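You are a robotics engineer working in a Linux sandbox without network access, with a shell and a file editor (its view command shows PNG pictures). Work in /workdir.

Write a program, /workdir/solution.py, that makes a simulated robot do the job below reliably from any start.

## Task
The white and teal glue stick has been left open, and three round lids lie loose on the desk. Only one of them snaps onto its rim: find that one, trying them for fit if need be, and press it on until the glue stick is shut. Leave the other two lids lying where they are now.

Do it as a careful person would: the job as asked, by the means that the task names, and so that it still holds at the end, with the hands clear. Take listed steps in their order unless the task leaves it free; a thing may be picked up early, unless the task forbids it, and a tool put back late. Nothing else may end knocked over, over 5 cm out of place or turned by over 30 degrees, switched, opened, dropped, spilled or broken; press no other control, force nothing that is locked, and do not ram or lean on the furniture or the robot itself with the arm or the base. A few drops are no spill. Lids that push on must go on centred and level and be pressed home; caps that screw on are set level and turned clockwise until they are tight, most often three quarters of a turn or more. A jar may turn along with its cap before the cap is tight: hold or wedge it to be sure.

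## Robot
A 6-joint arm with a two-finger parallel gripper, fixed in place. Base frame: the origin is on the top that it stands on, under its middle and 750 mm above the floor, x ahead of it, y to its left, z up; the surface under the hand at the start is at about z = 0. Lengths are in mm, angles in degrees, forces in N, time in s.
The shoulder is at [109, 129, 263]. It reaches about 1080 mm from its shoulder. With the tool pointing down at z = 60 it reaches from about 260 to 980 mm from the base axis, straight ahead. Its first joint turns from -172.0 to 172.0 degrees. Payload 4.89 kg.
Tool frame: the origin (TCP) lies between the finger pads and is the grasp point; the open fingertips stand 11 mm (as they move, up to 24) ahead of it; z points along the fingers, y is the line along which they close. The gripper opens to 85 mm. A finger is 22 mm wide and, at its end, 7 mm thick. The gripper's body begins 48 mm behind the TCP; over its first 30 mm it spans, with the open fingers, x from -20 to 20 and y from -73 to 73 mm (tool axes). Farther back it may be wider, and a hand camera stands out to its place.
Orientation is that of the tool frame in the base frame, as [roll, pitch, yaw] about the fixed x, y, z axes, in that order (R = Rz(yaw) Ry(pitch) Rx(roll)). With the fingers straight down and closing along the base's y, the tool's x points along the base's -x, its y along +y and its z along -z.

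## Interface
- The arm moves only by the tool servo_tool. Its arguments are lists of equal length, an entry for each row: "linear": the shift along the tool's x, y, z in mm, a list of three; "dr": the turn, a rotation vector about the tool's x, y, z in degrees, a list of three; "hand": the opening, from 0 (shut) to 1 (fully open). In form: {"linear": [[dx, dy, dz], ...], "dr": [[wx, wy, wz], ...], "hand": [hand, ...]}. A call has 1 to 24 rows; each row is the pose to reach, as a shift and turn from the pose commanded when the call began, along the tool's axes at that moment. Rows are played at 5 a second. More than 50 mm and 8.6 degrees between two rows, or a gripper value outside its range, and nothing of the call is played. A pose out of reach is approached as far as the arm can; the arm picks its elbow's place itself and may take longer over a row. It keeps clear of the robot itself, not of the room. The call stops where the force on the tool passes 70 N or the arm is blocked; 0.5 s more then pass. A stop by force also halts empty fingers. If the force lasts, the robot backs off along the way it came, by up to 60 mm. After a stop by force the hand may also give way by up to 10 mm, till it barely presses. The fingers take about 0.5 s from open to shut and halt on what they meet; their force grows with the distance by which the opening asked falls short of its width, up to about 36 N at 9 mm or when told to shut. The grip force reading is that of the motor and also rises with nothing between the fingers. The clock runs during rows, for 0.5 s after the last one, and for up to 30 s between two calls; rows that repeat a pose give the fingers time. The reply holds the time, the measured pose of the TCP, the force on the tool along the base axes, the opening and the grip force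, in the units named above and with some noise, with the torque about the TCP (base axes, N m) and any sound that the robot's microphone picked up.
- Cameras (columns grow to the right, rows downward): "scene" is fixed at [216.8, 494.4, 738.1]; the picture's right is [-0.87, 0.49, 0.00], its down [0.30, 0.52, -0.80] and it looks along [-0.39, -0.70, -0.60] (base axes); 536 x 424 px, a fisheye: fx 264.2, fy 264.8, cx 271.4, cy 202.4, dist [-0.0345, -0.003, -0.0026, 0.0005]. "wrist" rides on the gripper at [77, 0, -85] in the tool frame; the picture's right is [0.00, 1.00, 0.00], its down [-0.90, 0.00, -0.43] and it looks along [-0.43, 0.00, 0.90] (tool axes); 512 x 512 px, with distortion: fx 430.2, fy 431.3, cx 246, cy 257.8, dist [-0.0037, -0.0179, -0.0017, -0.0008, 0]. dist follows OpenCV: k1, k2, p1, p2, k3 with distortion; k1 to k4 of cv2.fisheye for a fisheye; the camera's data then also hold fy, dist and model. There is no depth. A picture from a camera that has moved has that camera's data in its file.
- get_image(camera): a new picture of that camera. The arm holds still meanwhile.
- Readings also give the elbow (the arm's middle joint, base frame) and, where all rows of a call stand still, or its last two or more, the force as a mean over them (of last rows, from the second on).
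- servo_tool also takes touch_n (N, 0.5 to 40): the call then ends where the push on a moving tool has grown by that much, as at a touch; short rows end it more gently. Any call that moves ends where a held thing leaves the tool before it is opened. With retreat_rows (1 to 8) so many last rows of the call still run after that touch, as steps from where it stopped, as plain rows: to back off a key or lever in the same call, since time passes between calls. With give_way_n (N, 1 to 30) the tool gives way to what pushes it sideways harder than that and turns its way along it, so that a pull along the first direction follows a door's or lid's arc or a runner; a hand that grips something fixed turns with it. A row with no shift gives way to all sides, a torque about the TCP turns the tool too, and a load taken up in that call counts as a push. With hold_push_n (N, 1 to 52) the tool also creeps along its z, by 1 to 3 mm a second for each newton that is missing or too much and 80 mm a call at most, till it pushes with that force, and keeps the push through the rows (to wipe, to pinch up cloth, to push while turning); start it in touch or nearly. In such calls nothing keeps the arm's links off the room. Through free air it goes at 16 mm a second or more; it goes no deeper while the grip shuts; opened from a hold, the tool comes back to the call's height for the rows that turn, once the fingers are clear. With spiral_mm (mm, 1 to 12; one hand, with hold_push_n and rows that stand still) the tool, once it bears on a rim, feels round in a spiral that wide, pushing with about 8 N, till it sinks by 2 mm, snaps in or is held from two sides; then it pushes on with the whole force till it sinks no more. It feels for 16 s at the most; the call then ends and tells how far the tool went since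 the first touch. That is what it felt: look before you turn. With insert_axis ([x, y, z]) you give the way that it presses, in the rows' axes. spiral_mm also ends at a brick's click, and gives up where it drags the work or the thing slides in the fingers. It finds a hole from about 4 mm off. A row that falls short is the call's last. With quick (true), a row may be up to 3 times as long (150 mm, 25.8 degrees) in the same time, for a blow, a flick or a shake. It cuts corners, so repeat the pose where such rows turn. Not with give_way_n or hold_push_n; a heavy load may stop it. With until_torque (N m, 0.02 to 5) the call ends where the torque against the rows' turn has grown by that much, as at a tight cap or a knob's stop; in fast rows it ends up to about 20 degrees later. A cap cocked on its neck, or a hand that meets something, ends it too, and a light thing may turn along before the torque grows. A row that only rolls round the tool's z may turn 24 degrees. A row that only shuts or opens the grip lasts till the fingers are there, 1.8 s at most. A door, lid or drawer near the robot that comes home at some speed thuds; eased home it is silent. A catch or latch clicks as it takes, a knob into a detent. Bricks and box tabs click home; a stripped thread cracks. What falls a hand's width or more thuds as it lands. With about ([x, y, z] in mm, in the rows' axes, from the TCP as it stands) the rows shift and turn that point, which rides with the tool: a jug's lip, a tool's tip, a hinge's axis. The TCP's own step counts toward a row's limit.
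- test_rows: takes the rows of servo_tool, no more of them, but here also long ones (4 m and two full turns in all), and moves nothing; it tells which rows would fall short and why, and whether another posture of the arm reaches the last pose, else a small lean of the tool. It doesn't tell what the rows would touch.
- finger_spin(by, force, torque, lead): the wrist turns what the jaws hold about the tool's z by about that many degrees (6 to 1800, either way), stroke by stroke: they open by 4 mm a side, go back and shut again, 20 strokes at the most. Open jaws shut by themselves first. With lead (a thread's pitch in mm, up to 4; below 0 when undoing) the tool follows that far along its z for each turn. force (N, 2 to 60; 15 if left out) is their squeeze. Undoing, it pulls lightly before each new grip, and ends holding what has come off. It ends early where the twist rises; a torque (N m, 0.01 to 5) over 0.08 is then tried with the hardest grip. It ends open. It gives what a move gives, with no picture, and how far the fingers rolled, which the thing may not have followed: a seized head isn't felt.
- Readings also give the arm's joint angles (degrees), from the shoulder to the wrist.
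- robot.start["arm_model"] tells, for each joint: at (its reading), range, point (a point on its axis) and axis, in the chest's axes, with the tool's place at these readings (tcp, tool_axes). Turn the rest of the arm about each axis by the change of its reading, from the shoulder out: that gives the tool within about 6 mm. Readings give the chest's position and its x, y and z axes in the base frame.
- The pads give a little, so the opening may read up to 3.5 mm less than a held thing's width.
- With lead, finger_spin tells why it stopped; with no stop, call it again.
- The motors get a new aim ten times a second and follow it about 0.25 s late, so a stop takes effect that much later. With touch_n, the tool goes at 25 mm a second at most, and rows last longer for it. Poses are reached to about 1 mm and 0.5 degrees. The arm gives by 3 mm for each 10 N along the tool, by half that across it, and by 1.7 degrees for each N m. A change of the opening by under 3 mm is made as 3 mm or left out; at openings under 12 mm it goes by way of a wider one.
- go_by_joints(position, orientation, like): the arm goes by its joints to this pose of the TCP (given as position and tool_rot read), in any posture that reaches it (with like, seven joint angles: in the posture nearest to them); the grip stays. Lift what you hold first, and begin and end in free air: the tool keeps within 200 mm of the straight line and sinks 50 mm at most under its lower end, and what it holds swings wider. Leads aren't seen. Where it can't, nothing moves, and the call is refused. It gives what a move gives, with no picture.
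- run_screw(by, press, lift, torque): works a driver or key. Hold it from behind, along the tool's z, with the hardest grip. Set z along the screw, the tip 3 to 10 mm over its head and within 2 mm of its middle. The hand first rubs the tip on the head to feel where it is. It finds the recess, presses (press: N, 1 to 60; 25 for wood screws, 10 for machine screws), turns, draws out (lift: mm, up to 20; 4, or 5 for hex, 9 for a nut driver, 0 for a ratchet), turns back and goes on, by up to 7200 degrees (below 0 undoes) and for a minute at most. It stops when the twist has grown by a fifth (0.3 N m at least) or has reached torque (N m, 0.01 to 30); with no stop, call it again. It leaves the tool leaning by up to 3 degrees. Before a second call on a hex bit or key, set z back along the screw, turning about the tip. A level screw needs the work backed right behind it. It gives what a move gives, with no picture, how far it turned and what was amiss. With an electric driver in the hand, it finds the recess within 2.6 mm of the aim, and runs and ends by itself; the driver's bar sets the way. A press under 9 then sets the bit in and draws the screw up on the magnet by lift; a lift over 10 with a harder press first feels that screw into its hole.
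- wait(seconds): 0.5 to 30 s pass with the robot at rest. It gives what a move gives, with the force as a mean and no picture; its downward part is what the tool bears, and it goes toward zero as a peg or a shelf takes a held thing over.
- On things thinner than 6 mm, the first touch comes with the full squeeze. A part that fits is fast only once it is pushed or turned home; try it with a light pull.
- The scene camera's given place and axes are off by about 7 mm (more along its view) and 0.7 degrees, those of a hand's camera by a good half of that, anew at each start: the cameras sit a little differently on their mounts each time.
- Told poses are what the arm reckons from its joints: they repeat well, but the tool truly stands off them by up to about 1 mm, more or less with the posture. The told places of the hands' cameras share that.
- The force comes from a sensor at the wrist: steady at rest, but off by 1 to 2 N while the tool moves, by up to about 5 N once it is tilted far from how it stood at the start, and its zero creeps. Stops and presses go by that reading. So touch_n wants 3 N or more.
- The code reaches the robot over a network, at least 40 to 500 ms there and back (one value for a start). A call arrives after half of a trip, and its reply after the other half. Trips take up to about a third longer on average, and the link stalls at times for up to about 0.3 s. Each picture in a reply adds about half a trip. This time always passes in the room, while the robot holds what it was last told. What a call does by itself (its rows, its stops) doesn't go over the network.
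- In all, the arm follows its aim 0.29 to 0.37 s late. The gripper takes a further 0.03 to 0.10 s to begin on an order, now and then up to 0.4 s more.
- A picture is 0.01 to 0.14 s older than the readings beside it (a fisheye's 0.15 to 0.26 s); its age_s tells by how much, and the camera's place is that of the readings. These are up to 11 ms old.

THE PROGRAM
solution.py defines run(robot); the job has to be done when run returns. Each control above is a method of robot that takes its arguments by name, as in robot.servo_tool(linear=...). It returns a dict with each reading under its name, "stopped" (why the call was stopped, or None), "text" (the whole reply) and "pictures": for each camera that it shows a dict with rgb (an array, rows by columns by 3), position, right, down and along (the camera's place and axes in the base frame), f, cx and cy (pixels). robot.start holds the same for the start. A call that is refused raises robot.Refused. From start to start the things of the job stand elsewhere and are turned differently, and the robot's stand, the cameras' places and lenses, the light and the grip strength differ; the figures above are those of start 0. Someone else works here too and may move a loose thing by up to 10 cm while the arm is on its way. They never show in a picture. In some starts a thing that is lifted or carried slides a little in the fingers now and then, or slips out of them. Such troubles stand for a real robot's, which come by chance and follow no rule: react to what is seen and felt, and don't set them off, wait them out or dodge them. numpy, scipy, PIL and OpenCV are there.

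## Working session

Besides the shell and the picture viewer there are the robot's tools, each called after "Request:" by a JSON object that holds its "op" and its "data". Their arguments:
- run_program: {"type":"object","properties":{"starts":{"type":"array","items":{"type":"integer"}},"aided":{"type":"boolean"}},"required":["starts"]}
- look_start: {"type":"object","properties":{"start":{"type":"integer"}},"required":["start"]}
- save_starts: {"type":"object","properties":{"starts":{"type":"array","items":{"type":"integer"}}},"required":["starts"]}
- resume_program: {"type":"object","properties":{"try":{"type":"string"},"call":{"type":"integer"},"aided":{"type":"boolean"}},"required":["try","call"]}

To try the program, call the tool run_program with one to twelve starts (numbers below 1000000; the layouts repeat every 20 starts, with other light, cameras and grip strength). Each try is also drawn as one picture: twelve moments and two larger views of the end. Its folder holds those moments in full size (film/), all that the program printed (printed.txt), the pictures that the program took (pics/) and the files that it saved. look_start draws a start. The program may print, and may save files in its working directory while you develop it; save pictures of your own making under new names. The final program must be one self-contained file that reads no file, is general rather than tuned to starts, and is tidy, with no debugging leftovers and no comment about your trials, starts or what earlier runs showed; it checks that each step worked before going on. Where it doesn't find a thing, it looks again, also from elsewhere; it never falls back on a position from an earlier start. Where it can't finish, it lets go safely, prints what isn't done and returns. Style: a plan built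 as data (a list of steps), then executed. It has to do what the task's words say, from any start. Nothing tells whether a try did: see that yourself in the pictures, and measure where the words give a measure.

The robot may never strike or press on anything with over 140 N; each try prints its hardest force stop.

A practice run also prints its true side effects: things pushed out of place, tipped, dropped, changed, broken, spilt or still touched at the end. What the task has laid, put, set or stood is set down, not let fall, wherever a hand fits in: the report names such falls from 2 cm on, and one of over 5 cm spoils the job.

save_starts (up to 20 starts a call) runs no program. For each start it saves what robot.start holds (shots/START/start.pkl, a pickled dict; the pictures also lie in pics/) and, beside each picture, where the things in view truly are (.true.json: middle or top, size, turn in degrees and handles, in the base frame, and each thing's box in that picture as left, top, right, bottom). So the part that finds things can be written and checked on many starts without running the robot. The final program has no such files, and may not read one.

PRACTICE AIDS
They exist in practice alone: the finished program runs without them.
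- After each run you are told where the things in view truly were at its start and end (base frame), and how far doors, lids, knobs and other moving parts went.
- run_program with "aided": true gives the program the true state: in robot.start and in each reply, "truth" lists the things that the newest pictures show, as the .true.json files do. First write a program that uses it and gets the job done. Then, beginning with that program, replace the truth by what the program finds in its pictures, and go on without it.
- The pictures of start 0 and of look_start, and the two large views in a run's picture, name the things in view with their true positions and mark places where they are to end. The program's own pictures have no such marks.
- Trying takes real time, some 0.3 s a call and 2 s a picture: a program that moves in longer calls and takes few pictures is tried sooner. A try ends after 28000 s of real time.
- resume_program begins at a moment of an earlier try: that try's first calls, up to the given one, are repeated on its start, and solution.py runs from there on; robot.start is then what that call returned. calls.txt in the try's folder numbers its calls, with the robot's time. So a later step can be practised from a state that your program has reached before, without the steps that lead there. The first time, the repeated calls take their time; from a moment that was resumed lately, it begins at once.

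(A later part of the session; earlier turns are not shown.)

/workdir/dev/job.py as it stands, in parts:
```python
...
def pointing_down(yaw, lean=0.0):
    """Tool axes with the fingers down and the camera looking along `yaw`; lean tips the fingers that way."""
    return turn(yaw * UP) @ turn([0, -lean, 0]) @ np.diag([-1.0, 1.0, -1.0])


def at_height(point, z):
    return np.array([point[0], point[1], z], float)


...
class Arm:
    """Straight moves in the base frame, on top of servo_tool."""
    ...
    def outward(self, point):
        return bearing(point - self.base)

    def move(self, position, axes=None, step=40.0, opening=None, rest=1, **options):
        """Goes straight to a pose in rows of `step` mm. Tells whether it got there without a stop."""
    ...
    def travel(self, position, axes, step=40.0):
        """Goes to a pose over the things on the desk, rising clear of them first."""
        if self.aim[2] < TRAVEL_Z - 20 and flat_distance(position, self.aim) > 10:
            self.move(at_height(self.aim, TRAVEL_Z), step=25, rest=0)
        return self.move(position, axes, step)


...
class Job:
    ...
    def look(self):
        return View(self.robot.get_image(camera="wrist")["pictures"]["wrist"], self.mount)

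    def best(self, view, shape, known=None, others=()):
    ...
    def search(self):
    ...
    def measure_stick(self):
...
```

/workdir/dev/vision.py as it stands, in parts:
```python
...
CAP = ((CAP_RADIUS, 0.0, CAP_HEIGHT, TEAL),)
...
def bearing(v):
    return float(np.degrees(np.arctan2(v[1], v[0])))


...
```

Request:
{"op": "run_program", "data": {"starts": [0,1,2], "aided": true}}

```text
start 0: the program ran to its end; ended at 40 s after 31 calls; force stops 0; side effects: none; picture: runs/003_start0/film.png
truly, at the start (base frame, mm): glue stick middle [484.0, 51.0, 41.0], turned 126.0 degrees; glue stick cap middle [570.0, 10.0, 18.0], turned 0.0 degrees; lid middle [320.0, 78.0, 8.0], turned 0.0 degrees; lid middle [670.0, 98.0, 8.0], turned 0.0 degrees; self-adhesive button middle [475.0, 271.0, 4.0], turned 20.0 degrees; short piece of twine middle [463.0, 291.0, 3.0]
truly, at the end (base frame, mm): glue stick middle [484.0, 51.0, 41.0], turned 126.0 degrees; glue stick cap middle [484.0, 51.0, 80.0], turned 6.0 degrees; lid middle [320.0, 78.0, 8.0], turned 0.0 degrees; lid middle [670.0, 98.0, 8.0], turned 0.0 degrees; self-adhesive button middle [475.0, 271.0, 4.0], turned 20.0 degrees; short piece of twine middle [463.0, 291.0, 3.0]; heart sticker middle [500.0, 303.0, 2.0], turned 0.0 degrees; long piece of twine middle [580.0, 328.0, 5.0]; scrapbook page middle [520.0, 346.0, 2.0], turned -5.0 degrees; ticket booth sticker middle [631.0, 333.0, 6.0], turned 0.0 degrees; film strip paper middle [210.0, 243.0, 0.0], its own corners [[202.0, 216.0, 0.0], [234.0, 227.0, 0.0], [219.0, 270.0, 0.0], [186.0, 260.0, 0.0]], 100% lying open; paper camera middle [188.0, 243.0, 2.0], its own corners [[166.0, 225.0, 2.0], [192.0, 214.0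, 2.0], [210.0, 261.0, 2.0], [185.0, 272.0, 3.0]], 100% lying open; brown tape roll middle [264.0, 337.0, 3.0], turned 0.0 degrees; black paper offcut middle [164.0, 216.0, 0.0], its own corners [[157.0, 175.0, 0.0], [199.0, 208.0, 0.0], [175.0, 254.0, 0.0], [123.0, 226.0, 0.0]], 100% lying open; round paper tag middle [171.0, 277.0, 3.0], its own corners [[152.0, 257.0, 2.0], [192.0, 257.0, 3.0], [190.0, 297.0, 4.0], [149.0, 297.0, 3.0]], 100% lying open; seat ticket middle [139.0, 242.0, 2.0], its own corners [[117.0, 230.0, 2.0], [164.0, 235.0, 2.0], [161.0, 252.0, 2.0], [114.0, 251.0, 2.0]], 100% lying open
p', [570.0, 10.0, 18.0], 0)]
   best 4 (array([481.56,  51.45,  15.68]), np.float64(0.29), 0.21)
   best 1 (array([569.31,  11.42,   9.5 ]), np.float64(0.54), 0.36)
   == measure
   [4] picture 
   best 4 (array([481.06,  51.8 ,   8.85]), np.float64(0.53), 0.15)
   [6] picture 
   best 4 (array([482.77,  53.76,   9.05]), np.float64(0.43), 0.18)
   [8] picture 
   best 4 (array([480.23,  51.31,   8.78]), np.float64(0.54), 0.31)
   [10] picture 
   best 4 (array([480.34,  47.76,   9.33]), np.float64(0.56), 0.18)
   calibrated [-1.2   0.7   9.85  0.56 -0.14  0.58  0.46] [483.62  50.56   0.  ] 0.18398613775692285 0.12507954844052638
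   == take
   [12] picture 
   best 1 (array([569.83,   9.34,  -1.1 ]), np.float64(0.31), 0.55)
   [15] picture 
   best 1 (array([570.34,   9.45,  -0.57]), np.float64(0.46), 0.28)
   grip 24.5 35.9 [570.3   9.8  27.4]
   [17] picture 
   held [-0.1  -0.35 27.82] [ 0.  0. -1.] 0.29 0.19
   [19] picture [('ick', [484.0, 51.0, 41.0], 0), ('cap', [570.0, 10.0, 125.0], 0)]
   held [ 0.16 -0.36 27.96] [ 0.  0. -1.] 0.27 0.24
   == line up
   [21] picture [('ick', [484.0, 51.0, 41.0], 0), ('cap', [483.0, 51.0, 135.0], 0)]
   held [ 0.09 -0.29 28.24] [-0.  0. -1.] 0.27 0.25
   best 4 (array([483.62,  50.38,  -0.19]), np.float64(0.59), 0.16)
   error [  0.18   0.04 -22.46] [-0.13 -0.34 -0.3 ]
   [23] picture [('ick', [484.0, 51.0, 41.0], 0), ('cap', [484.0, 52.0, 112.0], 0)]
   held [-0.28 -0.32 27.53] [-0.  0. -1.] 0.3 0.29
   best 4 (array([483.87,  50.41,   0.3 ]), np.float64(0.62), 0.17)
   error [-0.39 -0.65 -0.27] [ 0.09  0.32 -0.74]
   [25] picture [('ick', [484.0, 51.0, 41.0], 0), ('cap', [483.0, 51.0, 112.0], 0)]
   held [ 0.12 -0.12 28.05] [-0.  0. -1.] 0.26 0.39
   best 4 (array([483.56,  50.5 ,   0.07]), np.float64(0.6), 0.19)
   error [0.02 0.29 0.05] [ 0.18 -0.03 -0.27]
   == press
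   on True [483.5   50.21  65.75] [0.4, 0.0, 0.2] [ 0.18 -0.03 -0.51]
   [27] t=36.1 heard=snap stopped=stopped in row 14: the force on the tool changed by as much as was asked; the commanded pose now lies on the r pos=[484.4, 50.7, 89.8] F=[0.9, -0.1, 1.6] w=24.5
   pressed [484.3   50.57  61.75] [0.9, -0.1, 1.6] snap stopped in row 14: the force on the tool changed by as much as was asked; the commanded pose now lies on the row's line, as far along as the tool got
   [28] picture [('ick', [484.0, 51.0, 41.0], 0), ('cap', [484.0, 51.0, 80.0], 0)]
   == let go
   [31] picture 
   best 3 (array([483.22,  50.8 ,   0.63]), np.float64(0.65), 0.1)
done

start 1: the program ran to its end; ended at 56 s after 31 calls; force stops 0; side effects: none; picture: runs/003_start1/film.png
truly, at the start (base frame, mm): glue stick middle [552.0, -469.0, 41.0], turned 135.0 degrees; glue stick cap middle [226.0, -240.0, 18.0], turned 135.0 degrees; lid middle [270.0, -313.0, 8.0], turned 135.0 degrees
truly, at the end (base frame, mm): glue stick middle [552.0, -469.0, 41.0], turned 135.0 degrees; glue stick cap middle [552.0, -469.0, 80.0], turned 148.0 degrees; lid middle [532.0, -546.0, 8.0], turned 135.0 degrees; white tape roll middle [371.0, -716.0, 7.0], turned 135.0 degrees; lid middle [270.0, -313.0, 8.0], turned 135.0 degrees; backing card middle [342.0, -722.0, 2.0], its own corners [[425.0, -739.0, 1.0], [345.0, -639.0, 1.0], [259.0, -703.0, 3.0], [339.0, -807.0, 4.0]], 100% lying open
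26.0, -240.0, 18.0], 0)]
   best 4 (array([ 544.22, -468.56,    9.76]), np.float64(0.51), 0.11)
   best 1 (array([ 219.31, -240.84,   -4.25]), np.float64(0.34), 0.88)
   == measure
   [6] picture 
   best 4 (array([ 548.67, -469.82,    5.31]), np.float64(0.5), 0.11)
   [8] picture 
   best 4 (array([ 550.09, -466.92,    5.72]), np.float64(0.54), 0.2)
   [10] picture [('ick', [552.0, -469.0, 41.0], 0)]
   best 4 (array([ 549.03, -469.5 ,    5.78]), np.float64(0.55), 0.28)
   [12] picture [('ick', [552.0, -469.0, 41.0], 0), ('cap', [226.0, -240.0, 18.0], 0)]
   best 4 (array([ 550.34, -471.99,    6.04]), np.float64(0.37), 0.19)
   calibrated [ 1.44 -0.65  6.13 -0.01  0.22 -0.34  0.5 ] [ 551.77 -469.53    0.  ] 0.1995159932752504 0.12067393441188694
   == take
   [14] picture 
   best 1 (array([ 226.  , -241.36,   -1.79]), np.float64(0.3), 0.47)
   [17] picture 
   best 1 (array([ 226.06, -241.69,   -0.77]), np.float64(0.37), 0.25)
   grip 24.8 33.0 [ 225.9 -241.2   28.3]
   [19] picture [('ick', [552.0, -469.0, 41.0], 0), ('cap', [226.0, -241.0, 18.0], 0)]
   held [-0.47 -0.75 28.78] [ 0.01 -0.   -1.  ] 0.33 0.27
   [21] picture [('ick', [552.0, -469.0, 41.0], 0), ('cap', [226.0, -241.0, 124.0], 0)]
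   held [-0.41 -0.79 28.9 ] [ 0.01 -0.   -1.  ] 0.28 0.21
   == line up
   [23] picture [('ick', [552.0, -469.0, 41.0], 0), ('cap', [552.0, -468.0, 135.0], 0)]
   held [ 0.24 -0.87 28.6 ] [ 0.01 -0.   -1.  ] 0.3 0.17
   best 4 (array([ 551.55, -469.62,   -0.06]), np.float64(0.59), 0.15)
   error [ -0.08  -0.52 -22.8 ] [ 0.38 -0.02  0.4 ]
   [25] picture [('ick', [552.0, -469.0, 41.0], 0), ('cap', [552.0, -468.0, 112.0], 0)]
   held [ 0.37 -0.53 28.51] [ 0.01 -0.   -1.  ] 0.27 0.25
   best 4 (array([ 551.83, -469.39,   -0.15]), np.float64(0.61), 0.18)
   error [-0.04 -0.43  0.11] [0.56 0.3  0.2 ]
   == press
   on True [ 551.77 -468.46   66.29] [0.0, 0.3, 0.1] [0.46 0.8  0.48]
   [27] t=50.7 heard=snap stopped=stopped in row 15: the force on the tool changed by as much as was asked; the commanded pose now lies on the r pos=[552.5, -469.2, 90.5] F=[0.3, -0.2, 1.8] w=24.8
   pressed [ 551.9  -469.3    61.99] [0.3, -0.2, 1.8] snap stopped in row 15: the force on the tool changed by as much as was asked; the commanded pose now lies on the row's line, as far along as the tool got
   [28] picture [('ick', [552.0, -469.0, 41.0], 0), ('cap', [552.0, -469.0, 80.0], 0)]
   == let go
   [31] picture 
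   best 3 (array([ 551.35, -469.07,    0.69]), np.float64(0.68), 0.1)
done

start 2: the program ran to its end; ended at 88 s after 43 calls; force stops 0; side effects: none; picture: runs/003_start2/film.png
truly, at the start (base frame, mm): glue stick middle [458.0, 5.0, 41.0], turned 156.0 degrees; self-adhesive button middle [475.0, 271.0, 4.0], turned 20.0 degrees; short piece of twine middle [463.0, 291.0, 3.0]; heart sticker middle [500.0, 303.0, 2.0], turned 0.0 degrees; long piece of twine middle [580.0, 328.0, 5.0]; scrapbook page middle [520.0, 346.0, 2.0], turned -5.0 degrees; ticket booth sticker middle [631.0, 333.0, 6.0], turned 0.0 degrees; glue stick cap middle [570.0, 10.0, 18.0], turned 0.0 degrees; brown tape roll middle [264.0, 337.0, 3.0], turned 0.0 degrees; film strip paper middle [210.0, 243.0, 0.0], its own corners [[202.0, 216.0, 0.0], [234.0, 227.0, 0.0], [219.0, 270.0, 0.0], [186.0, 260.0, 0.0]], 100% lying open; paper camera middle [188.0, 243.0, 2.0], its own corners [[166.0, 225.0, 2.0], [192.0, 214.0, 2.0], [210.0, 261.0, 2.0], [185.0, 272.0, 3.0]], 100% lying open; thin tape roll middle [243.0, 417.0, 3.0], turned 0.0 degrees; lid middle [670.0, -72.0, 8.0], turned 0.0 degrees; round paper tag middle [171.0, 277.0, 3.0], its own corners [[152.0, 257.0, 2.0], [192.0, 257.0, 3.0], [190.0, 297.0, 4.0], [149.0, 297.0, 3.0]], 100% lying open; checked paper scrap middle [470.0, 562.0, 0.0], its own corners [[425.0, 551.0, 0.0], [509.0, 538.0, 0.0], [515.0, 573.0, 0.0], [431.0, 586.0, 0.0]], 100% lying open; black paper offcut middle [164.0, 216.0, 0.0], its own corners [[157.0, 175.0, 0.0], [199.0, 208.0, 0.0], [175.0, 254.0, 0.0], [123.0, 226.0, 0.0]], 100% lying open
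truly, at the end (base frame, mm): glue stick middle [459.0, 28.0, 41.0], turned 156.0 degrees; glue stick cap middle [459.0, 28.0, 80.0], turned 1.0 degrees; lid middle [320.0, -92.0, 8.0], turned 0.0 degrees; lid middle [670.0, -72.0, 8.0], turned 0.0 degrees; self-adhesive button middle [475.0, 271.0, 4.0], turned 20.0 degrees; film strip paper middle [210.0, 243.0, 0.0], its own corners [[202.0, 216.0, 0.0], [234.0, 227.0, 0.0], [219.0, 270.0, 0.0], [186.0, 260.0, 0.0]], 100% lying open; scrapbook page middle [520.0, 346.0, 2.0], turned -5.0 degrees; paper camera middle [188.0, 243.0, 2.0], its own corners [[166.0, 225.0, 2.0], [192.0, 214.0, 2.0], [210.0, 261.0, 2.0], [185.0, 272.0, 3.0]], 100% lying open; black paper offcut middle [164.0, 216.0, 0.0], its own corners [[157.0, 175.0, 0.0], [199.0, 208.0, 0.0], [175.0, 254.0, 0.0], [123.0, 226.0, 0.0]], 100% lying open; brown tape roll middle [264.0, 337.0, 3.0], turned 0.0 degrees; round paper tag middle [171.0, 277.0, 3.0], its own corners [[152.0, 257.0, 2.0], [192.0, 257.0, 3.0], [190.0, 297.0, 4.0], [149.0, 297.0, 3.0]], 100% lying open; seat ticket middle [139.0, 242.0, 2.0], its own corners [[117.0, 230.0, 2.0], [164.0, 235.0, 2.0], [161.0, 252.0, 2.0], [114.0, 251.0, 2.0]], 100% lying open; white tape roll middle [132.0, 244.0, 7.0], turned 0.0 degrees; paper ticket middle [131.0, 245.0, 2.0], its own corners [[123.0, 226.0, 2.0], [153.0, 245.0, 2.0], [140.0, 264.0, 3.0], [110.0, 244.0, 2.0]], 100% lying open; starry paper card middle [124.0, 238.0, 1.0], its own corners [[89.0, 217.0, 1.0], [164.0, 212.0, 1.0], [159.0, 260.0, 2.0], [84.0, 262.0, 2.0]], 100% lying open; backing card middle [148.0, 269.0, 2.0], its own corners [[77.0, 222.0, 1.0], [204.0, 208.0, 1.0], [220.0, 314.0, 3.0], [89.0, 331.0, 4.0]],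 100% lying open
e
   [10] picture [('ick', [458.0, 5.0, 41.0], 0), ('cap', [570.0, 10.0, 18.0], 0)]
   best 4 (array([565.64,   9.85,  -0.03]), np.float64(0.06), 0.12)
   [12] picture [('ick', [458.0, 5.0, 41.0], 0)]
   best 4 None
   [14] picture 
   best 4 (array([562.31,  22.15, -18.09]), np.float64(0.04), 0.92)
setback: the glue stick or its cap is not to be seen
   == find
   [16] picture [('ick', [458.0, 5.0, 41.0], 0), ('cap', [570.0, 10.0, 18.0], 0)]
   best 4 (array([450.75,   4.61,  16.43]), np.float64(0.26), 0.3)
   == measure
   [18] picture 
   best 4 (array([451.88,   5.93,   5.55]), np.float64(0.57), 0.15)
   [20] picture 
   best 4 (array([455.03,   9.66,   5.38]), np.float64(0.38), 0.23)
   [22] picture 
   best 4 (array([452.54,   6.79,   5.27]), np.float64(0.6), 0.24)
   [24] picture 
   best 4 (array([453.49,   2.8 ,   5.19]), np.float64(0.59), 0.24)
   calibrated [-2.41  0.75  6.12 -0.26  0.42 -0.16  0.44] [456.56   5.46   0.  ] 0.184060985930784 0.06390189040868242
   == take
   [26] picture 
   best 1 (array([568.63,  10.17,  -0.19]), np.float64(0.4), 0.44)
   [29] picture 
   best 1 (array([569.2 ,  10.25,  -0.67]), np.float64(0.45), 0.29)
   grip 24.6 21.0 [568.5  10.3  28.3]
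   [31] picture [('ick', [458.0, 5.0, 41.0], 0), ('cap', [570.0, 11.0, 18.0], 0)]
   held [-0.7   0.58 28.7 ] [ 0.01  0.   -1.  ] 0.41 0.23
   [33] picture [('ick', [458.0, 5.0, 41.0], 0), ('cap', [570.0, 11.0, 124.0], 0)]
   held [-0.88  0.7  29.04] [ 0.01  0.   -1.  ] 0.33 0.18
   == line up
   [35] picture [('ick', [458.0, 5.0, 41.0], 0), ('cap', [457.0, 5.0, 134.0], 0)]
   held [-0.79  0.57 28.72] [ 0.01  0.   -1.  ] 0.32 0.15
   best 4 (array([456.65,   5.44,  -0.03]), np.float64(0.6), 0.18)
   error [  0.37  -0.34 -22.18] [-0.09  0.36 -0.1 ]
   [37] picture [('ick', [458.0, 5.0, 41.0], 0), ('cap', [457.0, 5.0, 113.0], 0)]
   held [-0.79  0.68 29.  ] [ 0.01  0.   -1.  ] 0.3 0.19
   best 4 (array([456.69,   5.4 ,  -0.12]), np.float64(0.67), 0.19)
   error [ 0.31 -0.3  -0.5 ] [-0.35  0.49  0.68]
   == press
   on True [456.48   5.69  65.1 ] [-0.3, 0.0, 0.4] [-0.25  0.49 -0.22]
   [39] t=81.2 heard=snap stopped=None pos=[457.1, 4.6, 83.4] F=[-0.1, -0.1, 18.2] w=24.6
   pressed [458.08   5.3   54.41] [-0.1, -0.1, 18.2] snap None
   [40] picture [('ick', [458.0, 5.0, 41.0], 0), ('cap', [459.0, 5.0, 79.0], 0)]
   == let go
   [43] picture [('ick', [459.0, 28.0, 41.0], 0), ('cap', [459.0, 28.0, 80.0], 0)]
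   best 3 (array([457.15,  28.45,   0.22]), np.float64(0.67), 0.12)
done
```

```bash
cd /workdir/runs/003_start2; head -30 printed.txt | cut -c1-150; tail -8 calls.txt; ls film pics | tr '\n' ' '; python3 -c "
import cv2,numpy as np,glob
f=sorted(glob.glob('pics/*wrist.png'))
ims=[cv2.imread(x) for x in [f[1],f[-4],f[-2],f[-1]]]
cv2.imwrite('/tmp/a.jpg',np.hstack(ims))"
```

```text
   == find
   [2] picture [('ick', [458.0, 5.0, 41.0], 0), ('cap', [570.0, 10.0, 18.0], 0)]
   best 4 (array([450.92,   5.06,  14.2 ]), np.float64(0.24), 0.29)
   best 1 (array([561.68,   8.87,   8.54]), np.float64(0.53), 0.37)
   [4] picture [('ick', [458.0, 5.0, 41.0], 0)]
   best 4 None
   [6] picture 
   best 4 (array([537.95, 331.32,   2.45]), np.float64(0.03), 0.75)
   [8] picture 
   best 4 None
   [10] picture [('ick', [458.0, 5.0, 41.0], 0), ('cap', [570.0, 10.0, 18.0], 0)]
   best 4 (array([565.64,   9.85,  -0.03]), np.float64(0.06), 0.12)
   [12] picture [('ick', [458.0, 5.0, 41.0], 0)]
   best 4 None
   [14] picture 
   best 4 (array([562.31,  22.15, -18.09]), np.float64(0.04), 0.92)
setback: the glue stick or its cap is not to be seen
   == find
   [16] picture [('ick', [458.0, 5.0, 41.0], 0), ('cap', [570.0, 10.0, 18.0], 0)]
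   best 4 (array([450.75,   4.61,  16.43]), np.float64(0.26), 0.3)
   == measure
   [18] picture 
   best 4 (array([451.88,   5.93,   5.55]), np.float64(0.57), 0.15)
   [20] picture 
   best 4 (array([455.03,   9.66,   5.38]), np.float64(0.38), 0.23)
   [22] picture 
   best 4 (array([452.54,   6.79,   5.27]), np.float64(0.6), 0.24)
   [24] picture 
   best 4 (array([453.49,   2.8 ,   5.19]), np.float64(0.59), 0.24)
   calibrated [-2.41  0.75  6.12 -0.26  0.42 -0.16  0.44] [456.56   5.46   0.  ] 0.184060985930784 0.06390189040868242
36 72.1 s servo_tool
37 72.7 s get_image
38 76.7 s servo_tool
39 81.2 s servo_tool
40 81.7 s get_image
41 85.0 s servo_tool
42 87.2 s servo_tool
43 87.7 s get_image
film: 00_0s.png 01_6s.png 02_17s.png 03_23s.png 04_33s.png 05_39s.png 06_53s.png 07_60s.png 08_66s.png 09_72s.png 10_87s.png 11_88s.png  pics: 000_scene.json 000_scene.png 000_wrist.json 000_wrist.png 002_wrist.json 002_wrist.png 005_wrist.json 005_wrist.png 007_wrist.json 007_wrist.png 011_wrist.json 011_wrist.png 014_wrist.json 014_wrist.png 016_wrist.json 016_wrist.png 019_wrist.json 019_wrist.png 021_wrist.json 021_wrist.png 024_wrist.json 024_wrist.png 026_wrist.json 026_wrist.png 029_wrist.json 029_wrist.png 031_wrist.json 031_wrist.png 034_wrist.json 034_wrist.png 038_wrist.json 038_wrist.png 040_wrist.json 040_wrist.png 043_wrist.json 043_wrist.png 045_wrist.json 045_wrist.png 048_wrist.json 048_wrist.png 052_wrist.json 052_wrist.png 056_wrist.json 056_wrist.png 
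```

View /tmp/a.jpg

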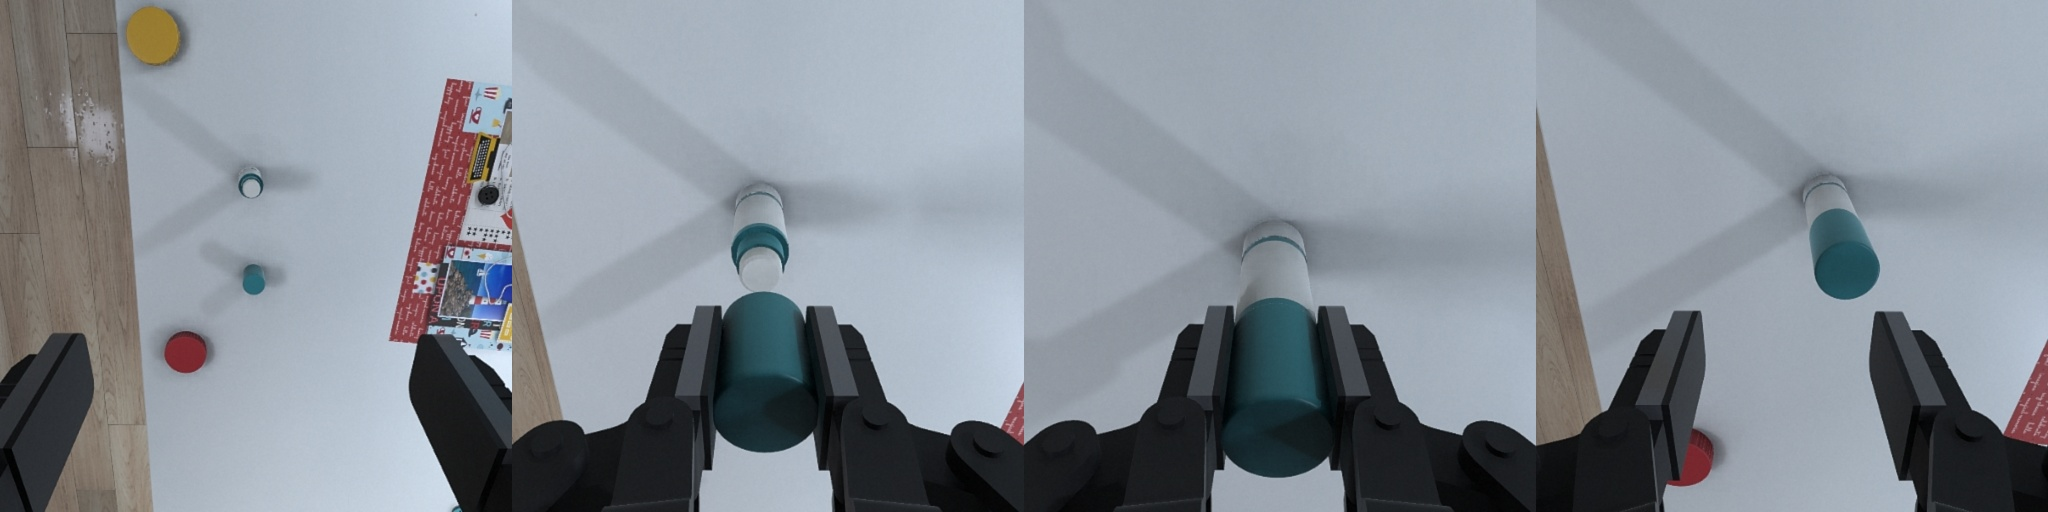

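```bash
cd /workdir; cat > dev/e2.py <<'EOF'
def run(robot):
    def T(tag,r):
        g=robot.get_image(camera='wrist')
        print(tag,r.get('clock'),r['position'],r['ft_force'],r['gripper_width'],r.get('heard'),[(x['centre'],x['tilt']) for x in g['truth'] if 'glue' in x['name']])
    z=[[0,0,0]]
    if UNLOAD:
        T('unload',robot.servo_tool(linear=[[0,0,-2],[0,0,-4],[0,0,-5],[0,0,-5]],dr=z*4,hand=[0]*4))
    T('open',robot.servo_tool(linear=z*4,dr=z*4,hand=[48/85]*4))
    T('up',robot.servo_tool(linear=[[0,0,-18*i] for i in range(1,6)],dr=z*5,hand=[48/85]*5))
EOF
(echo UNLOAD=False; cat dev/e2.py) > solution.py
```

```text
(no output)
```

Request:
{"op": "resume_program", "data": {"try": "003_start2", "call": 39, "aided": true}}

```text
start 2: the program ran to its end; ended at 87 s after 4 calls; force stops 0; side effects: none; picture: runs/004_start2/film.png
truly, at the start (base frame, mm): glue stick middle [458.0, 5.0, 41.0], turned 156.0 degrees; self-adhesive button middle [475.0, 271.0, 4.0], turned 20.0 degrees; short piece of twine middle [463.0, 291.0, 3.0]; heart sticker middle [500.0, 303.0, 2.0], turned 0.0 degrees; long piece of twine middle [580.0, 328.0, 5.0]; scrapbook page middle [520.0, 346.0, 2.0], turned -5.0 degrees; ticket booth sticker middle [631.0, 333.0, 6.0], turned 0.0 degrees; glue stick cap middle [570.0, 10.0, 18.0], turned 0.0 degrees; brown tape roll middle [264.0, 337.0, 3.0], turned 0.0 degrees; film strip paper middle [210.0, 243.0, 0.0], its own corners [[202.0, 216.0, 0.0], [234.0, 227.0, 0.0], [219.0, 270.0, 0.0], [186.0, 260.0, 0.0]], 100% lying open; paper camera middle [188.0, 243.0, 2.0], its own corners [[166.0, 225.0, 2.0], [192.0, 214.0, 2.0], [210.0, 261.0, 2.0], [185.0, 272.0, 3.0]], 100% lying open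; thin tape roll middle [243.0, 417.0, 3.0], turned 0.0 degrees; lid middle [670.0, -72.0, 8.0], turned 0.0 degrees; round paper tag middle [171.0, 277.0, 3.0], its own corners [[152.0, 257.0, 2.0], [192.0, 257.0, 3.0], [190.0, 297.0, 4.0], [149.0, 297.0, 3.0]], 100% lying open; checked paper scrap middle [470.0, 562.0, 0.0], its own corners [[425.0, 551.0, 0.0], [509.0, 538.0, 0.0], [515.0, 573.0, 0.0], [431.0, 586.0, 0.0]], 100% lying open; black paper offcut middle [164.0, 216.0, 0.0], its own corners [[157.0, 175.0, 0.0], [199.0, 208.0, 0.0], [175.0, 254.0, 0.0], [123.0, 226.0, 0.0]], 100% lying open
truly, at the end (base frame, mm): glue stick middle [459.0, 26.0, 41.0], turned 156.0 degrees; glue stick cap middle [459.0, 26.0, 80.0], turned 1.0 degrees; lid middle [320.0, -92.0, 8.0], turned 0.0 degrees; lid middle [670.0, -72.0, 8.0], turned 0.0 degrees; self-adhesive button middle [475.0, 271.0, 4.0], turned 20.0 degrees; film strip paper middle [210.0, 243.0, 0.0], its own corners [[202.0, 216.0, 0.0], [234.0, 227.0, 0.0], [219.0, 270.0, 0.0], [186.0, 260.0, 0.0]], 100% lying open; scrapbook page middle [520.0, 346.0, 2.0], turned -5.0 degrees; paper camera middle [188.0, 243.0, 2.0], its own corners [[166.0, 225.0, 2.0], [192.0, 214.0, 2.0], [210.0, 261.0, 2.0], [185.0, 272.0, 3.0]], 100% lying open; black paper offcut middle [164.0, 216.0, 0.0], its own corners [[157.0, 175.0, 0.0], [199.0, 208.0, 0.0], [175.0, 254.0, 0.0], [123.0, 226.0, 0.0]], 100% lying open; brown tape roll middle [264.0, 337.0, 3.0], turned 0.0 degrees; round paper tag middle [171.0, 277.0, 3.0], its own corners [[152.0, 257.0, 2.0], [192.0, 257.0, 3.0], [190.0, 297.0, 4.0], [149.0, 297.0, 3.0]], 100% lying open; seat ticket middle [139.0, 242.0, 2.0], its own corners [[117.0, 230.0, 2.0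], [164.0, 235.0, 2.0], [161.0, 252.0, 2.0], [114.0, 251.0, 2.0]], 100% lying open; white tape roll middle [132.0, 244.0, 7.0], turned 0.0 degrees; paper ticket middle [131.0, 245.0, 2.0], its own corners [[123.0, 226.0, 2.0], [153.0, 245.0, 2.0], [140.0, 264.0, 3.0], [110.0, 244.0, 2.0]], 100% lying open; starry paper card middle [124.0, 238.0, 1.0], its own corners [[89.0, 217.0, 1.0], [164.0, 212.0, 1.0], [159.0, 260.0, 2.0], [84.0, 262.0, 2.0]], 100% lying open; backing card middle [148.0, 269.0, 2.0], its own corners [[77.0, 222.0, 1.0], [204.0, 208.0, 1.0], [220.0, 314.0, 3.0], [89.0, 331.0, 4.0]], 100% lying open
open 83.8 [457.3, 4.6, 83.2] [0.1, -0.3, 0.0] 47.6 None [([459.0, 19.0, 42.0], 6), ([458.0, 15.0, 80.0], 6)]
up 86.5 [455.7, 4.7, 166.2] [-0.1, -0.1, -0.4] 47.6 None [([459.0, 26.0, 41.0], 0), ([459.0, 26.0, 80.0], 0)]
```

```bash
cd /workdir; (echo UNLOAD=True; cat dev/e2.py) > solution.py
```

```text
(no output)
```

Request:
{"op": "resume_program", "data": {"try": "003_start2", "call": 39, "aided": true}}

```text
start 2: the program ran to its end; ended at 90 s after 6 calls; force stops 0; side effects: none; picture: runs/005_start2/film.png
truly, at the start (base frame, mm): glue stick middle [458.0, 5.0, 41.0], turned 156.0 degrees; self-adhesive button middle [475.0, 271.0, 4.0], turned 20.0 degrees; short piece of twine middle [463.0, 291.0, 3.0]; heart sticker middle [500.0, 303.0, 2.0], turned 0.0 degrees; long piece of twine middle [580.0, 328.0, 5.0]; scrapbook page middle [520.0, 346.0, 2.0], turned -5.0 degrees; ticket booth sticker middle [631.0, 333.0, 6.0], turned 0.0 degrees; glue stick cap middle [570.0, 10.0, 18.0], turned 0.0 degrees; brown tape roll middle [264.0, 337.0, 3.0], turned 0.0 degrees; film strip paper middle [210.0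, 243.0, 0.0], its own corners [[202.0, 216.0, 0.0], [234.0, 227.0, 0.0], [219.0, 270.0, 0.0], [186.0, 260.0, 0.0]], 100% lying open; paper camera middle [188.0, 243.0, 2.0], its own corners [[166.0, 225.0, 2.0], [192.0, 214.0, 2.0], [210.0, 261.0, 2.0], [185.0, 272.0, 3.0]], 100% lying open; thin tape roll middle [243.0, 417.0, 3.0], turned 0.0 degrees; lid middle [670.0, -72.0, 8.0], turned 0.0 degrees; round paper tag middle [171.0, 277.0, 3.0], its own corners [[152.0, 257.0, 2.0], [192.0, 257.0, 3.0], [190.0, 297.0, 4.0], [149.0, 297.0, 3.0]], 100% lying open; checked paper scrap middle [470.0, 562.0, 0.0], its own corners [[425.0, 551.0, 0.0], [509.0, 538.0, 0.0], [515.0, 573.0, 0.0], [431.0, 586.0, 0.0]], 100% lying open; black paper offcut middle [164.0, 216.0, 0.0], its own corners [[157.0, 175.0, 0.0], [199.0, 208.0, 0.0], [175.0, 254.0, 0.0], [123.0, 226.0, 0.0]], 100% lying open
truly, at the end (base frame, mm): glue stick middle [459.0, 26.0, 41.0], turned 156.0 degrees; glue stick cap middle [459.0, 26.0, 80.0], turned 1.0 degrees; lid middle [320.0, -92.0, 8.0], turned 0.0 degrees; lid middle [670.0, -72.0, 8.0], turned 0.0 degrees; self-adhesive button middle [475.0, 271.0, 4.0], turned 20.0 degrees; film strip paper middle [210.0, 243.0, 0.0], its own corners [[202.0, 216.0, 0.0], [234.0, 227.0, 0.0], [219.0, 270.0, 0.0], [186.0, 260.0, 0.0]], 100% lying open; scrapbook page middle [520.0, 346.0, 2.0], turned -5.0 degrees; paper camera middle [188.0, 243.0, 2.0], its own corners [[166.0, 225.0, 2.0], [192.0, 214.0, 2.0], [210.0, 261.0, 2.0], [185.0, 272.0, 3.0]], 100% lying open; black paper offcut middle [164.0, 216.0, 0.0], its own corners [[157.0, 175.0, 0.0], [199.0, 208.0, 0.0], [175.0, 254.0, 0.0], [123.0, 226.0, 0.0]], 100% lying open; brown tape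 roll middle [264.0, 337.0, 3.0], turned 0.0 degrees; round paper tag middle [171.0, 277.0, 3.0], its own corners [[152.0, 257.0, 2.0], [192.0, 257.0, 3.0], [190.0, 297.0, 4.0], [149.0, 297.0, 3.0]], 100% lying open; seat ticket middle [139.0, 242.0, 2.0], its own corners [[117.0, 230.0, 2.0], [164.0, 235.0, 2.0], [161.0, 252.0, 2.0], [114.0, 251.0, 2.0]], 100% lying open; white tape roll middle [132.0, 244.0, 7.0], turned 0.0 degrees; paper ticket middle [131.0, 245.0, 2.0], its own corners [[123.0, 226.0, 2.0], [153.0, 245.0, 2.0], [140.0, 264.0, 3.0], [110.0, 244.0, 2.0]], 100% lying open; starry paper card middle [124.0, 238.0, 1.0], its own corners [[89.0, 217.0, 1.0], [164.0, 212.0, 1.0], [159.0, 260.0, 2.0], [84.0, 262.0, 2.0]], 100% lying open; backing card middle [148.0, 269.0, 2.0], its own corners [[77.0, 222.0, 1.0], [204.0, 208.0, 1.0], [220.0, 314.0, 3.0], [89.0, 331.0, 4.0]], 100% lying open
unload 83.2 [457.4, 4.4, 83.4] [0.4, -0.3, 6.0] 24.6 None [([459.0, 5.0, 41.0], 0), ([459.0, 4.0, 80.0], 0)]
open 86.4 [457.4, 4.3, 83.5] [-0.2, -0.6, 0.0] 47.6 None [([459.0, 19.0, 42.0], 7), ([459.0, 14.0, 81.0], 7)]
up 89.2 [455.7, 4.7, 172.0] [-0.1, 0.1, -0.6] 47.6 None [([459.0, 26.0, 41.0], 0), ([459.0, 26.0, 80.0], 0)]
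```

```bash
cd /workdir; cat > solution.py <<'EOF'
def run(robot):
    def T(tag,r):
        g=robot.get_image(camera='wrist')
        print(tag,r.get('clock'),r['position'],r['ft_force'],r['wrist_torque'],r['gripper_width'],r['grasp_force'],r.get('heard'),[(x['centre'],x['tilt']) for x in g['truth'] if 'glue' in x['name']])
    z=[[0,0,0]]
    T('unload',robot.servo_tool(linear=[[0,0,-2],[0,0,-4],[0,0,-6.7],[0,0,-6.7]],dr=z*4,hand=[0]*4))
    for w in (18,22,25,28,32,40,48):
        T('open%d'%w,robot.servo_tool(linear=z,dr=z,hand=[w/85]))
EOF
```

```text
(no output)
```

Request:
{"op": "resume_program", "data": {"try": "003_start2", "call": 39, "aided": true}}

```text
start 2: the program ran to its end; ended at 99 s after 16 calls; force stops 0; side effects: none; picture: runs/006_start2/film.png
truly, at the start (base frame, mm): glue stick middle [458.0, 5.0, 41.0], turned 156.0 degrees; self-adhesive button middle [475.0, 271.0, 4.0], turned 20.0 degrees; short piece of twine middle [463.0, 291.0, 3.0]; heart sticker middle [500.0, 303.0, 2.0], turned 0.0 degrees; long piece of twine middle [580.0, 328.0, 5.0]; scrapbook page middle [520.0, 346.0, 2.0], turned -5.0 degrees; ticket booth sticker middle [631.0, 333.0, 6.0], turned 0.0 degrees; glue stick cap middle [570.0, 10.0, 18.0], turned 0.0 degrees; brown tape roll middle [264.0, 337.0, 3.0], turned 0.0 degrees; film strip paper middle [210.0, 243.0, 0.0], its own corners [[202.0, 216.0, 0.0], [234.0, 227.0, 0.0], [219.0, 270.0, 0.0], [186.0, 260.0, 0.0]], 100% lying open; paper camera middle [188.0, 243.0, 2.0], its own corners [[166.0, 225.0, 2.0], [192.0, 214.0, 2.0], [210.0, 261.0, 2.0], [185.0, 272.0, 3.0]], 100% lying open; thin tape roll middle [243.0, 417.0, 3.0], turned 0.0 degrees; lid middle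 [670.0, -72.0, 8.0], turned 0.0 degrees; round paper tag middle [171.0, 277.0, 3.0], its own corners [[152.0, 257.0, 2.0], [192.0, 257.0, 3.0], [190.0, 297.0, 4.0], [149.0, 297.0, 3.0]], 100% lying open; checked paper scrap middle [470.0, 562.0, 0.0], its own corners [[425.0, 551.0, 0.0], [509.0, 538.0, 0.0], [515.0, 573.0, 0.0], [431.0, 586.0, 0.0]], 100% lying open; black paper offcut middle [164.0, 216.0, 0.0], its own corners [[157.0, 175.0, 0.0], [199.0, 208.0, 0.0], [175.0, 254.0, 0.0], [123.0, 226.0, 0.0]], 100% lying open
truly, at the end (base frame, mm): glue stick middle [457.0, 5.0, 41.0], turned 156.0 degrees; glue stick cap middle [457.0, 5.0, 80.0], turned 1.0 degrees; lid middle [320.0, -92.0, 8.0], turned 0.0 degrees; lid middle [670.0, -72.0, 8.0], turned 0.0 degrees; film strip paper middle [210.0, 243.0, 0.0], its own corners [[202.0, 216.0, 0.0], [234.0, 227.0, 0.0], [219.0, 270.0, 0.0], [186.0, 260.0, 0.0]], 100% lying open; scrapbook page middle [520.0, 346.0, 2.0], turned -5.0 degrees; paper camera middle [188.0, 243.0, 2.0], its own corners [[166.0, 225.0, 2.0], [192.0, 214.0, 2.0], [210.0, 261.0, 2.0], [185.0, 272.0, 3.0]], 100% lying open; black paper offcut middle [164.0, 216.0, 0.0], its own corners [[157.0, 175.0, 0.0], [199.0, 208.0, 0.0], [175.0, 254.0, 0.0], [123.0, 226.0, 0.0]], 100% lying open; brown tape roll middle [264.0, 337.0, 3.0], turned 0.0 degrees; round paper tag middle [171.0, 277.0, 3.0], its own corners [[152.0, 257.0, 2.0], [192.0, 257.0, 3.0], [190.0, 297.0, 4.0], [149.0, 297.0, 3.0]], 100% lying open; seat ticket middle [139.0, 242.0, 2.0], its own corners [[117.0, 230.0, 2.0], [164.0, 235.0, 2.0], [161.0, 252.0, 2.0], [114.0, 251.0, 2.0]], 100% lying open; white tape roll middle [132.0, 244.0, 7.0], turned 0.0 degrees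; paper ticket middle [131.0, 245.0, 2.0], its own corners [[123.0, 226.0, 2.0], [153.0, 245.0, 2.0], [140.0, 264.0, 3.0], [110.0, 244.0, 2.0]], 100% lying open; starry paper card middle [124.0, 238.0, 1.0], its own corners [[89.0, 217.0, 1.0], [164.0, 212.0, 1.0], [159.0, 260.0, 2.0], [84.0, 262.0, 2.0]], 100% lying open; backing card middle [148.0, 269.0, 2.0], its own corners [[77.0, 222.0, 1.0], [204.0, 208.0, 1.0], [220.0, 314.0, 3.0], [89.0, 331.0, 4.0]], 100% lying open; sheet of clear wrapping film middle [144.0, 267.0, 1.0], its own corners [[67.0, 218.0, 0.0], [206.0, 198.0, 0.0], [225.0, 316.0, 2.0], [80.0, 334.0, 3.0]], 100% lying open
unload 83.2 [456.3, 5.2, 83.6] [0.4, -0.7, 0.9] [0.05, 0.0, 0.0] 24.6 20.7 None [([457.0, 5.0, 41.0], 0), ([458.0, 5.0, 80.0], 1)]
open18 85.2 [456.3, 5.2, 83.6] [0.1, -0.3, 0.9] [0.03, -0.02, 0.0] 24.6 20.8 None [([457.0, 5.0, 41.0], 1), ([458.0, 5.0, 80.0], 1)]
open22 87.2 [456.3, 5.2, 83.6] [0.1, -0.4, 0.8] [0.05, -0.01, 0.0] 24.6 21.0 None [([457.0, 5.0, 41.0], 1), ([458.0, 5.0, 80.0], 1)]
open25 89.8 [456.3, 5.2, 83.5] [0.1, -0.3, 0.4] [0.04, 0.01, 0.0] 25.0 0.1 None [([457.0, 5.0, 41.0], 0), ([457.0, 5.0, 80.0], 0)]
open28 91.8 [456.3, 5.3, 83.5] [0.0, -0.3, 0.2] [0.05, 0.0, 0.0] 27.7 0.1 None [([457.0, 5.0, 41.0], 0), ([457.0, 5.0, 80.0], 0)]
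open32 94.0 [456.3, 5.2, 83.5] [-0.1, -0.1, 0.4] [0.01, -0.01, 0.0] 31.6 0.2 None [([457.0, 5.0, 41.0], 0), ([457.0, 5.0, 80.0], 0)]
open40 96.1 [456.3, 5.2, 83.5] [-0.1, -0.3, 0.3] [0.05, -0.01, -0.01] 40.2 0.2 None [([457.0, 5.0, 41.0], 0), ([457.0, 5.0, 80.0], 0)]
open48 98.3 [456.3, 5.2, 83.5] [-0.1, -0.2, 0.1] [0.04, -0.02, 0.0] 48.0 0.1 None [([457.0, 5.0, 41.0], 0), ([457.0, 5.0, 80.0], 0)]
```

```bash
cd /workdir; cat > dev/e3.py <<'EOF'
def run(robot):
    np.set_printoptions(suppress=True, precision=2)
    a=Arm(robot); a.opening=0
    home=a.aim.copy(); print(home)
    def T(tag):
        g=robot.get_image(camera='wrist'); r=a.reading
        print(tag,(a.position-home),r['ft_force'],r.get('heard'),bool(r['stopped']),[(x['centre'],x['tilt']) for x in g['truth'] if 'glue' in x['name']])
    for off in ([1,0],[0,1],[-1,0],[0,-1],[1.5,0],[-1.5,0],[0,2],[0,-2.5],[3,0]):
        a.move(home+np.r_[off,0],step=10)
        a.move(home+np.r_[off,-27],step=2.5,touch_n=3.5); T(off)
        a.move(at_height(a.aim,home[2]),step=5)
    T('end')
EOF
cat dev/vision.py dev/job.py dev/e3.py > solution.py; sed -n 24,28p runs/003_start0/calls.txt
```

```text
24 29.2 s servo_tool
25 29.3 s get_image
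26 32.8 s servo_tool
27 36.1 s servo_tool
28 36.1 s get_image
```

Request:
{"op": "resume_program", "data": {"try": "003_start0", "call": 24, "aided": true}}

```text
start 0: the program ran to its end; ended at 83 s after 37 calls; force stops 0; side effects: glue stick/cap is still touched; picture: runs/007_start0/film.png
truly, at the start (base frame, mm): glue stick middle [484.0, 51.0, 41.0], turned 126.0 degrees; glue stick cap middle [570.0, 10.0, 18.0], turned 0.0 degrees; lid middle [320.0, 78.0, 8.0], turned 0.0 degrees; lid middle [670.0, 98.0, 8.0], turned 0.0 degrees; self-adhesive button middle [475.0, 271.0, 4.0], turned 20.0 degrees; short piece of twine middle [463.0, 291.0, 3.0]
truly, at the end (base frame, mm): glue stick middle [484.0, 51.0, 41.0], turned 126.0 degrees; glue stick cap middle [486.0, 50.0, 112.0], turned 6.0 degrees; lid middle [320.0, 78.0, 8.0], turned 0.0 degrees; lid middle [670.0, 98.0, 8.0], turned 0.0 degrees; self-adhesive button middle [475.0, 271.0, 4.0], turned 20.0 degrees; short piece of twine middle [463.0, 291.0, 3.0]; heart sticker middle [500.0, 303.0, 2.0], turned 0.0 degrees; long piece of twine middle [580.0, 328.0, 5.0]; scrapbook page middle [520.0, 346.0, 2.0], turned -5.0 degrees; ticket booth sticker middle [631.0, 333.0, 6.0], turned 0.0 degrees; film strip paper middle [210.0, 243.0, 0.0], its own corners [[202.0, 216.0, 0.0], [234.0, 227.0, 0.0], [219.0, 270.0, 0.0], [186.0, 260.0, 0.0]], 100% lying open; paper camera middle [188.0, 243.0, 2.0], its own corners [[166.0, 225.0, 2.0], [192.0, 214.0, 2.0], [210.0, 261.0, 2.0], [185.0, 272.0, 3.0]], 100% lying open; brown tape roll middle [264.0, 337.0, 3.0], turned 0.0 degrees; black paper offcut middle [164.0, 216.0, 0.0], its own corners [[157.0, 175.0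, 0.0], [199.0, 208.0, 0.0], [175.0, 254.0, 0.0], [123.0, 226.0, 0.0]], 100% lying open; round paper tag middle [171.0, 277.0, 3.0], its own corners [[152.0, 257.0, 2.0], [192.0, 257.0, 3.0], [190.0, 297.0, 4.0], [149.0, 297.0, 3.0]], 100% lying open; seat ticket middle [139.0, 242.0, 2.0], its own corners [[117.0, 230.0, 2.0], [164.0, 235.0, 2.0], [161.0, 252.0, 2.0], [114.0, 251.0, 2.0]], 100% lying open
[483.7  50.3 122.1]
[1, 0] [  1.    0.2 -27.1] [-0.1, -0.1, 0.6] None False [([484.0, 51.0, 41.0], 0), ([484.0, 51.0, 85.0], 0)]
[0, 1] [  0.1   0.8 -20.6] [0.1, 0.4, 1.0] None True [([484.0, 51.0, 41.0], 0), ([484.0, 51.0, 92.0], 0)]
[-1, 0] [ -0.9   0.3 -20.8] [0.0, 0.4, 1.3] None True [([484.0, 51.0, 41.0], 0), ([483.0, 51.0, 92.0], 0)]
[0, -1] [ -0.5  -1.1 -20.6] [0.0, 0.5, 1.2] None True [([484.0, 51.0, 41.0], 0), ([483.0, 50.0, 91.0], 0)]
[1.5, 0] [  1.4   0.1 -27. ] [0.4, 0.5, 0.2] None False [([484.0, 51.0, 41.0], 0), ([485.0, 51.0, 85.0], 0)]
[-1.5, 0] [ -0.8   0.2 -20.5] [-0.1, 0.5, 0.9] None True [([484.0, 51.0, 41.0], 0), ([483.0, 51.0, 92.0], 0)]
[0, 2] [ -0.5   1.8 -20.7] [0.2, -0.1, 1.1] None True [([484.0, 51.0, 41.0], 0), ([483.0, 53.0, 92.0], 0)]
[0, -2.5] [  0.1  -1.5 -20.6] [0.0, 0.2, 1.3] None True [([484.0, 51.0, 41.0], 0), ([484.0, 49.0, 92.0], 0)]
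[3, 0] [  2.6  -0.6 -20.6] [0.3, 0.2, 1.5] None True [([484.0, 51.0, 41.0], 0), ([486.0, 50.0, 91.0], 0)]
end [ 2.5 -0.6 -0.4] [0.4, 0.3, 0.1] None False [([484.0, 51.0, 41.0], 0), ([486.0, 50.0, 112.0], 0)]
```

```bash
cd /workdir; cat > dev/e4.py <<'EOF'
import pickle
def run(robot):
    np.set_printoptions(suppress=True, precision=2)
    global GOOD_SIGHTING
    GOOD_SIGHTING=0.2
    job=Job(robot); a=job.arm; out=[]
    job.search(); job.measure_stick()
    CAM=np.array([77.,0,-85]); AL=np.array([-.432,0,.902])
    def shot(tag):
        out.append((tag,robot.get_image(camera='wrist')['pictures']['wrist'],a.position,a.axes))
    S=job.stick.foot; y0=a.outward(S)
    for sw,z in ((120,115),(60,115),(0,115),(-60,115),(-120,115),(0,200)):
        a.travel(at_height(S,z),pointing_down(y0+sw)); shot('s')
    for sw,lean,d in ((20,20,170),(20,35,180)):
        R=pointing_down(y0+sw,lean); a.move(at_height(S,70)-R@(CAM+AL*d),R); shot('s')
    a.move(at_height(S,200),pointing_down(y0))
    a.travel(at_height(job.cap.foot,135),pointing_down(a.outward(job.cap.foot)))
    job.cap=job.best(job.look(),CAP,job.cap).body; C=job.cap.foot; y0=a.outward(C)
    for sw,z in ((120,110),(0,110),(-120,110)):
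        a.move(at_height(C,z),pointing_down(y0+sw)); shot('c')
    y=bearing(C-S); y=y if abs((y-y0+180)%360-180)<90 else y+180
    a.move(at_height(C,110),pointing_down(y))
    for z in (60,30):
        a.move(at_height(C,z),step=20); shot('c')
    a.move(at_height(C,150),step=20)
    pickle.dump((out,job.mount,S,C),open('dims.pkl','wb'))
EOF
cat dev/vision.py dev/job.py dev/e4.py > solution.py
```

```text
(no output)
```

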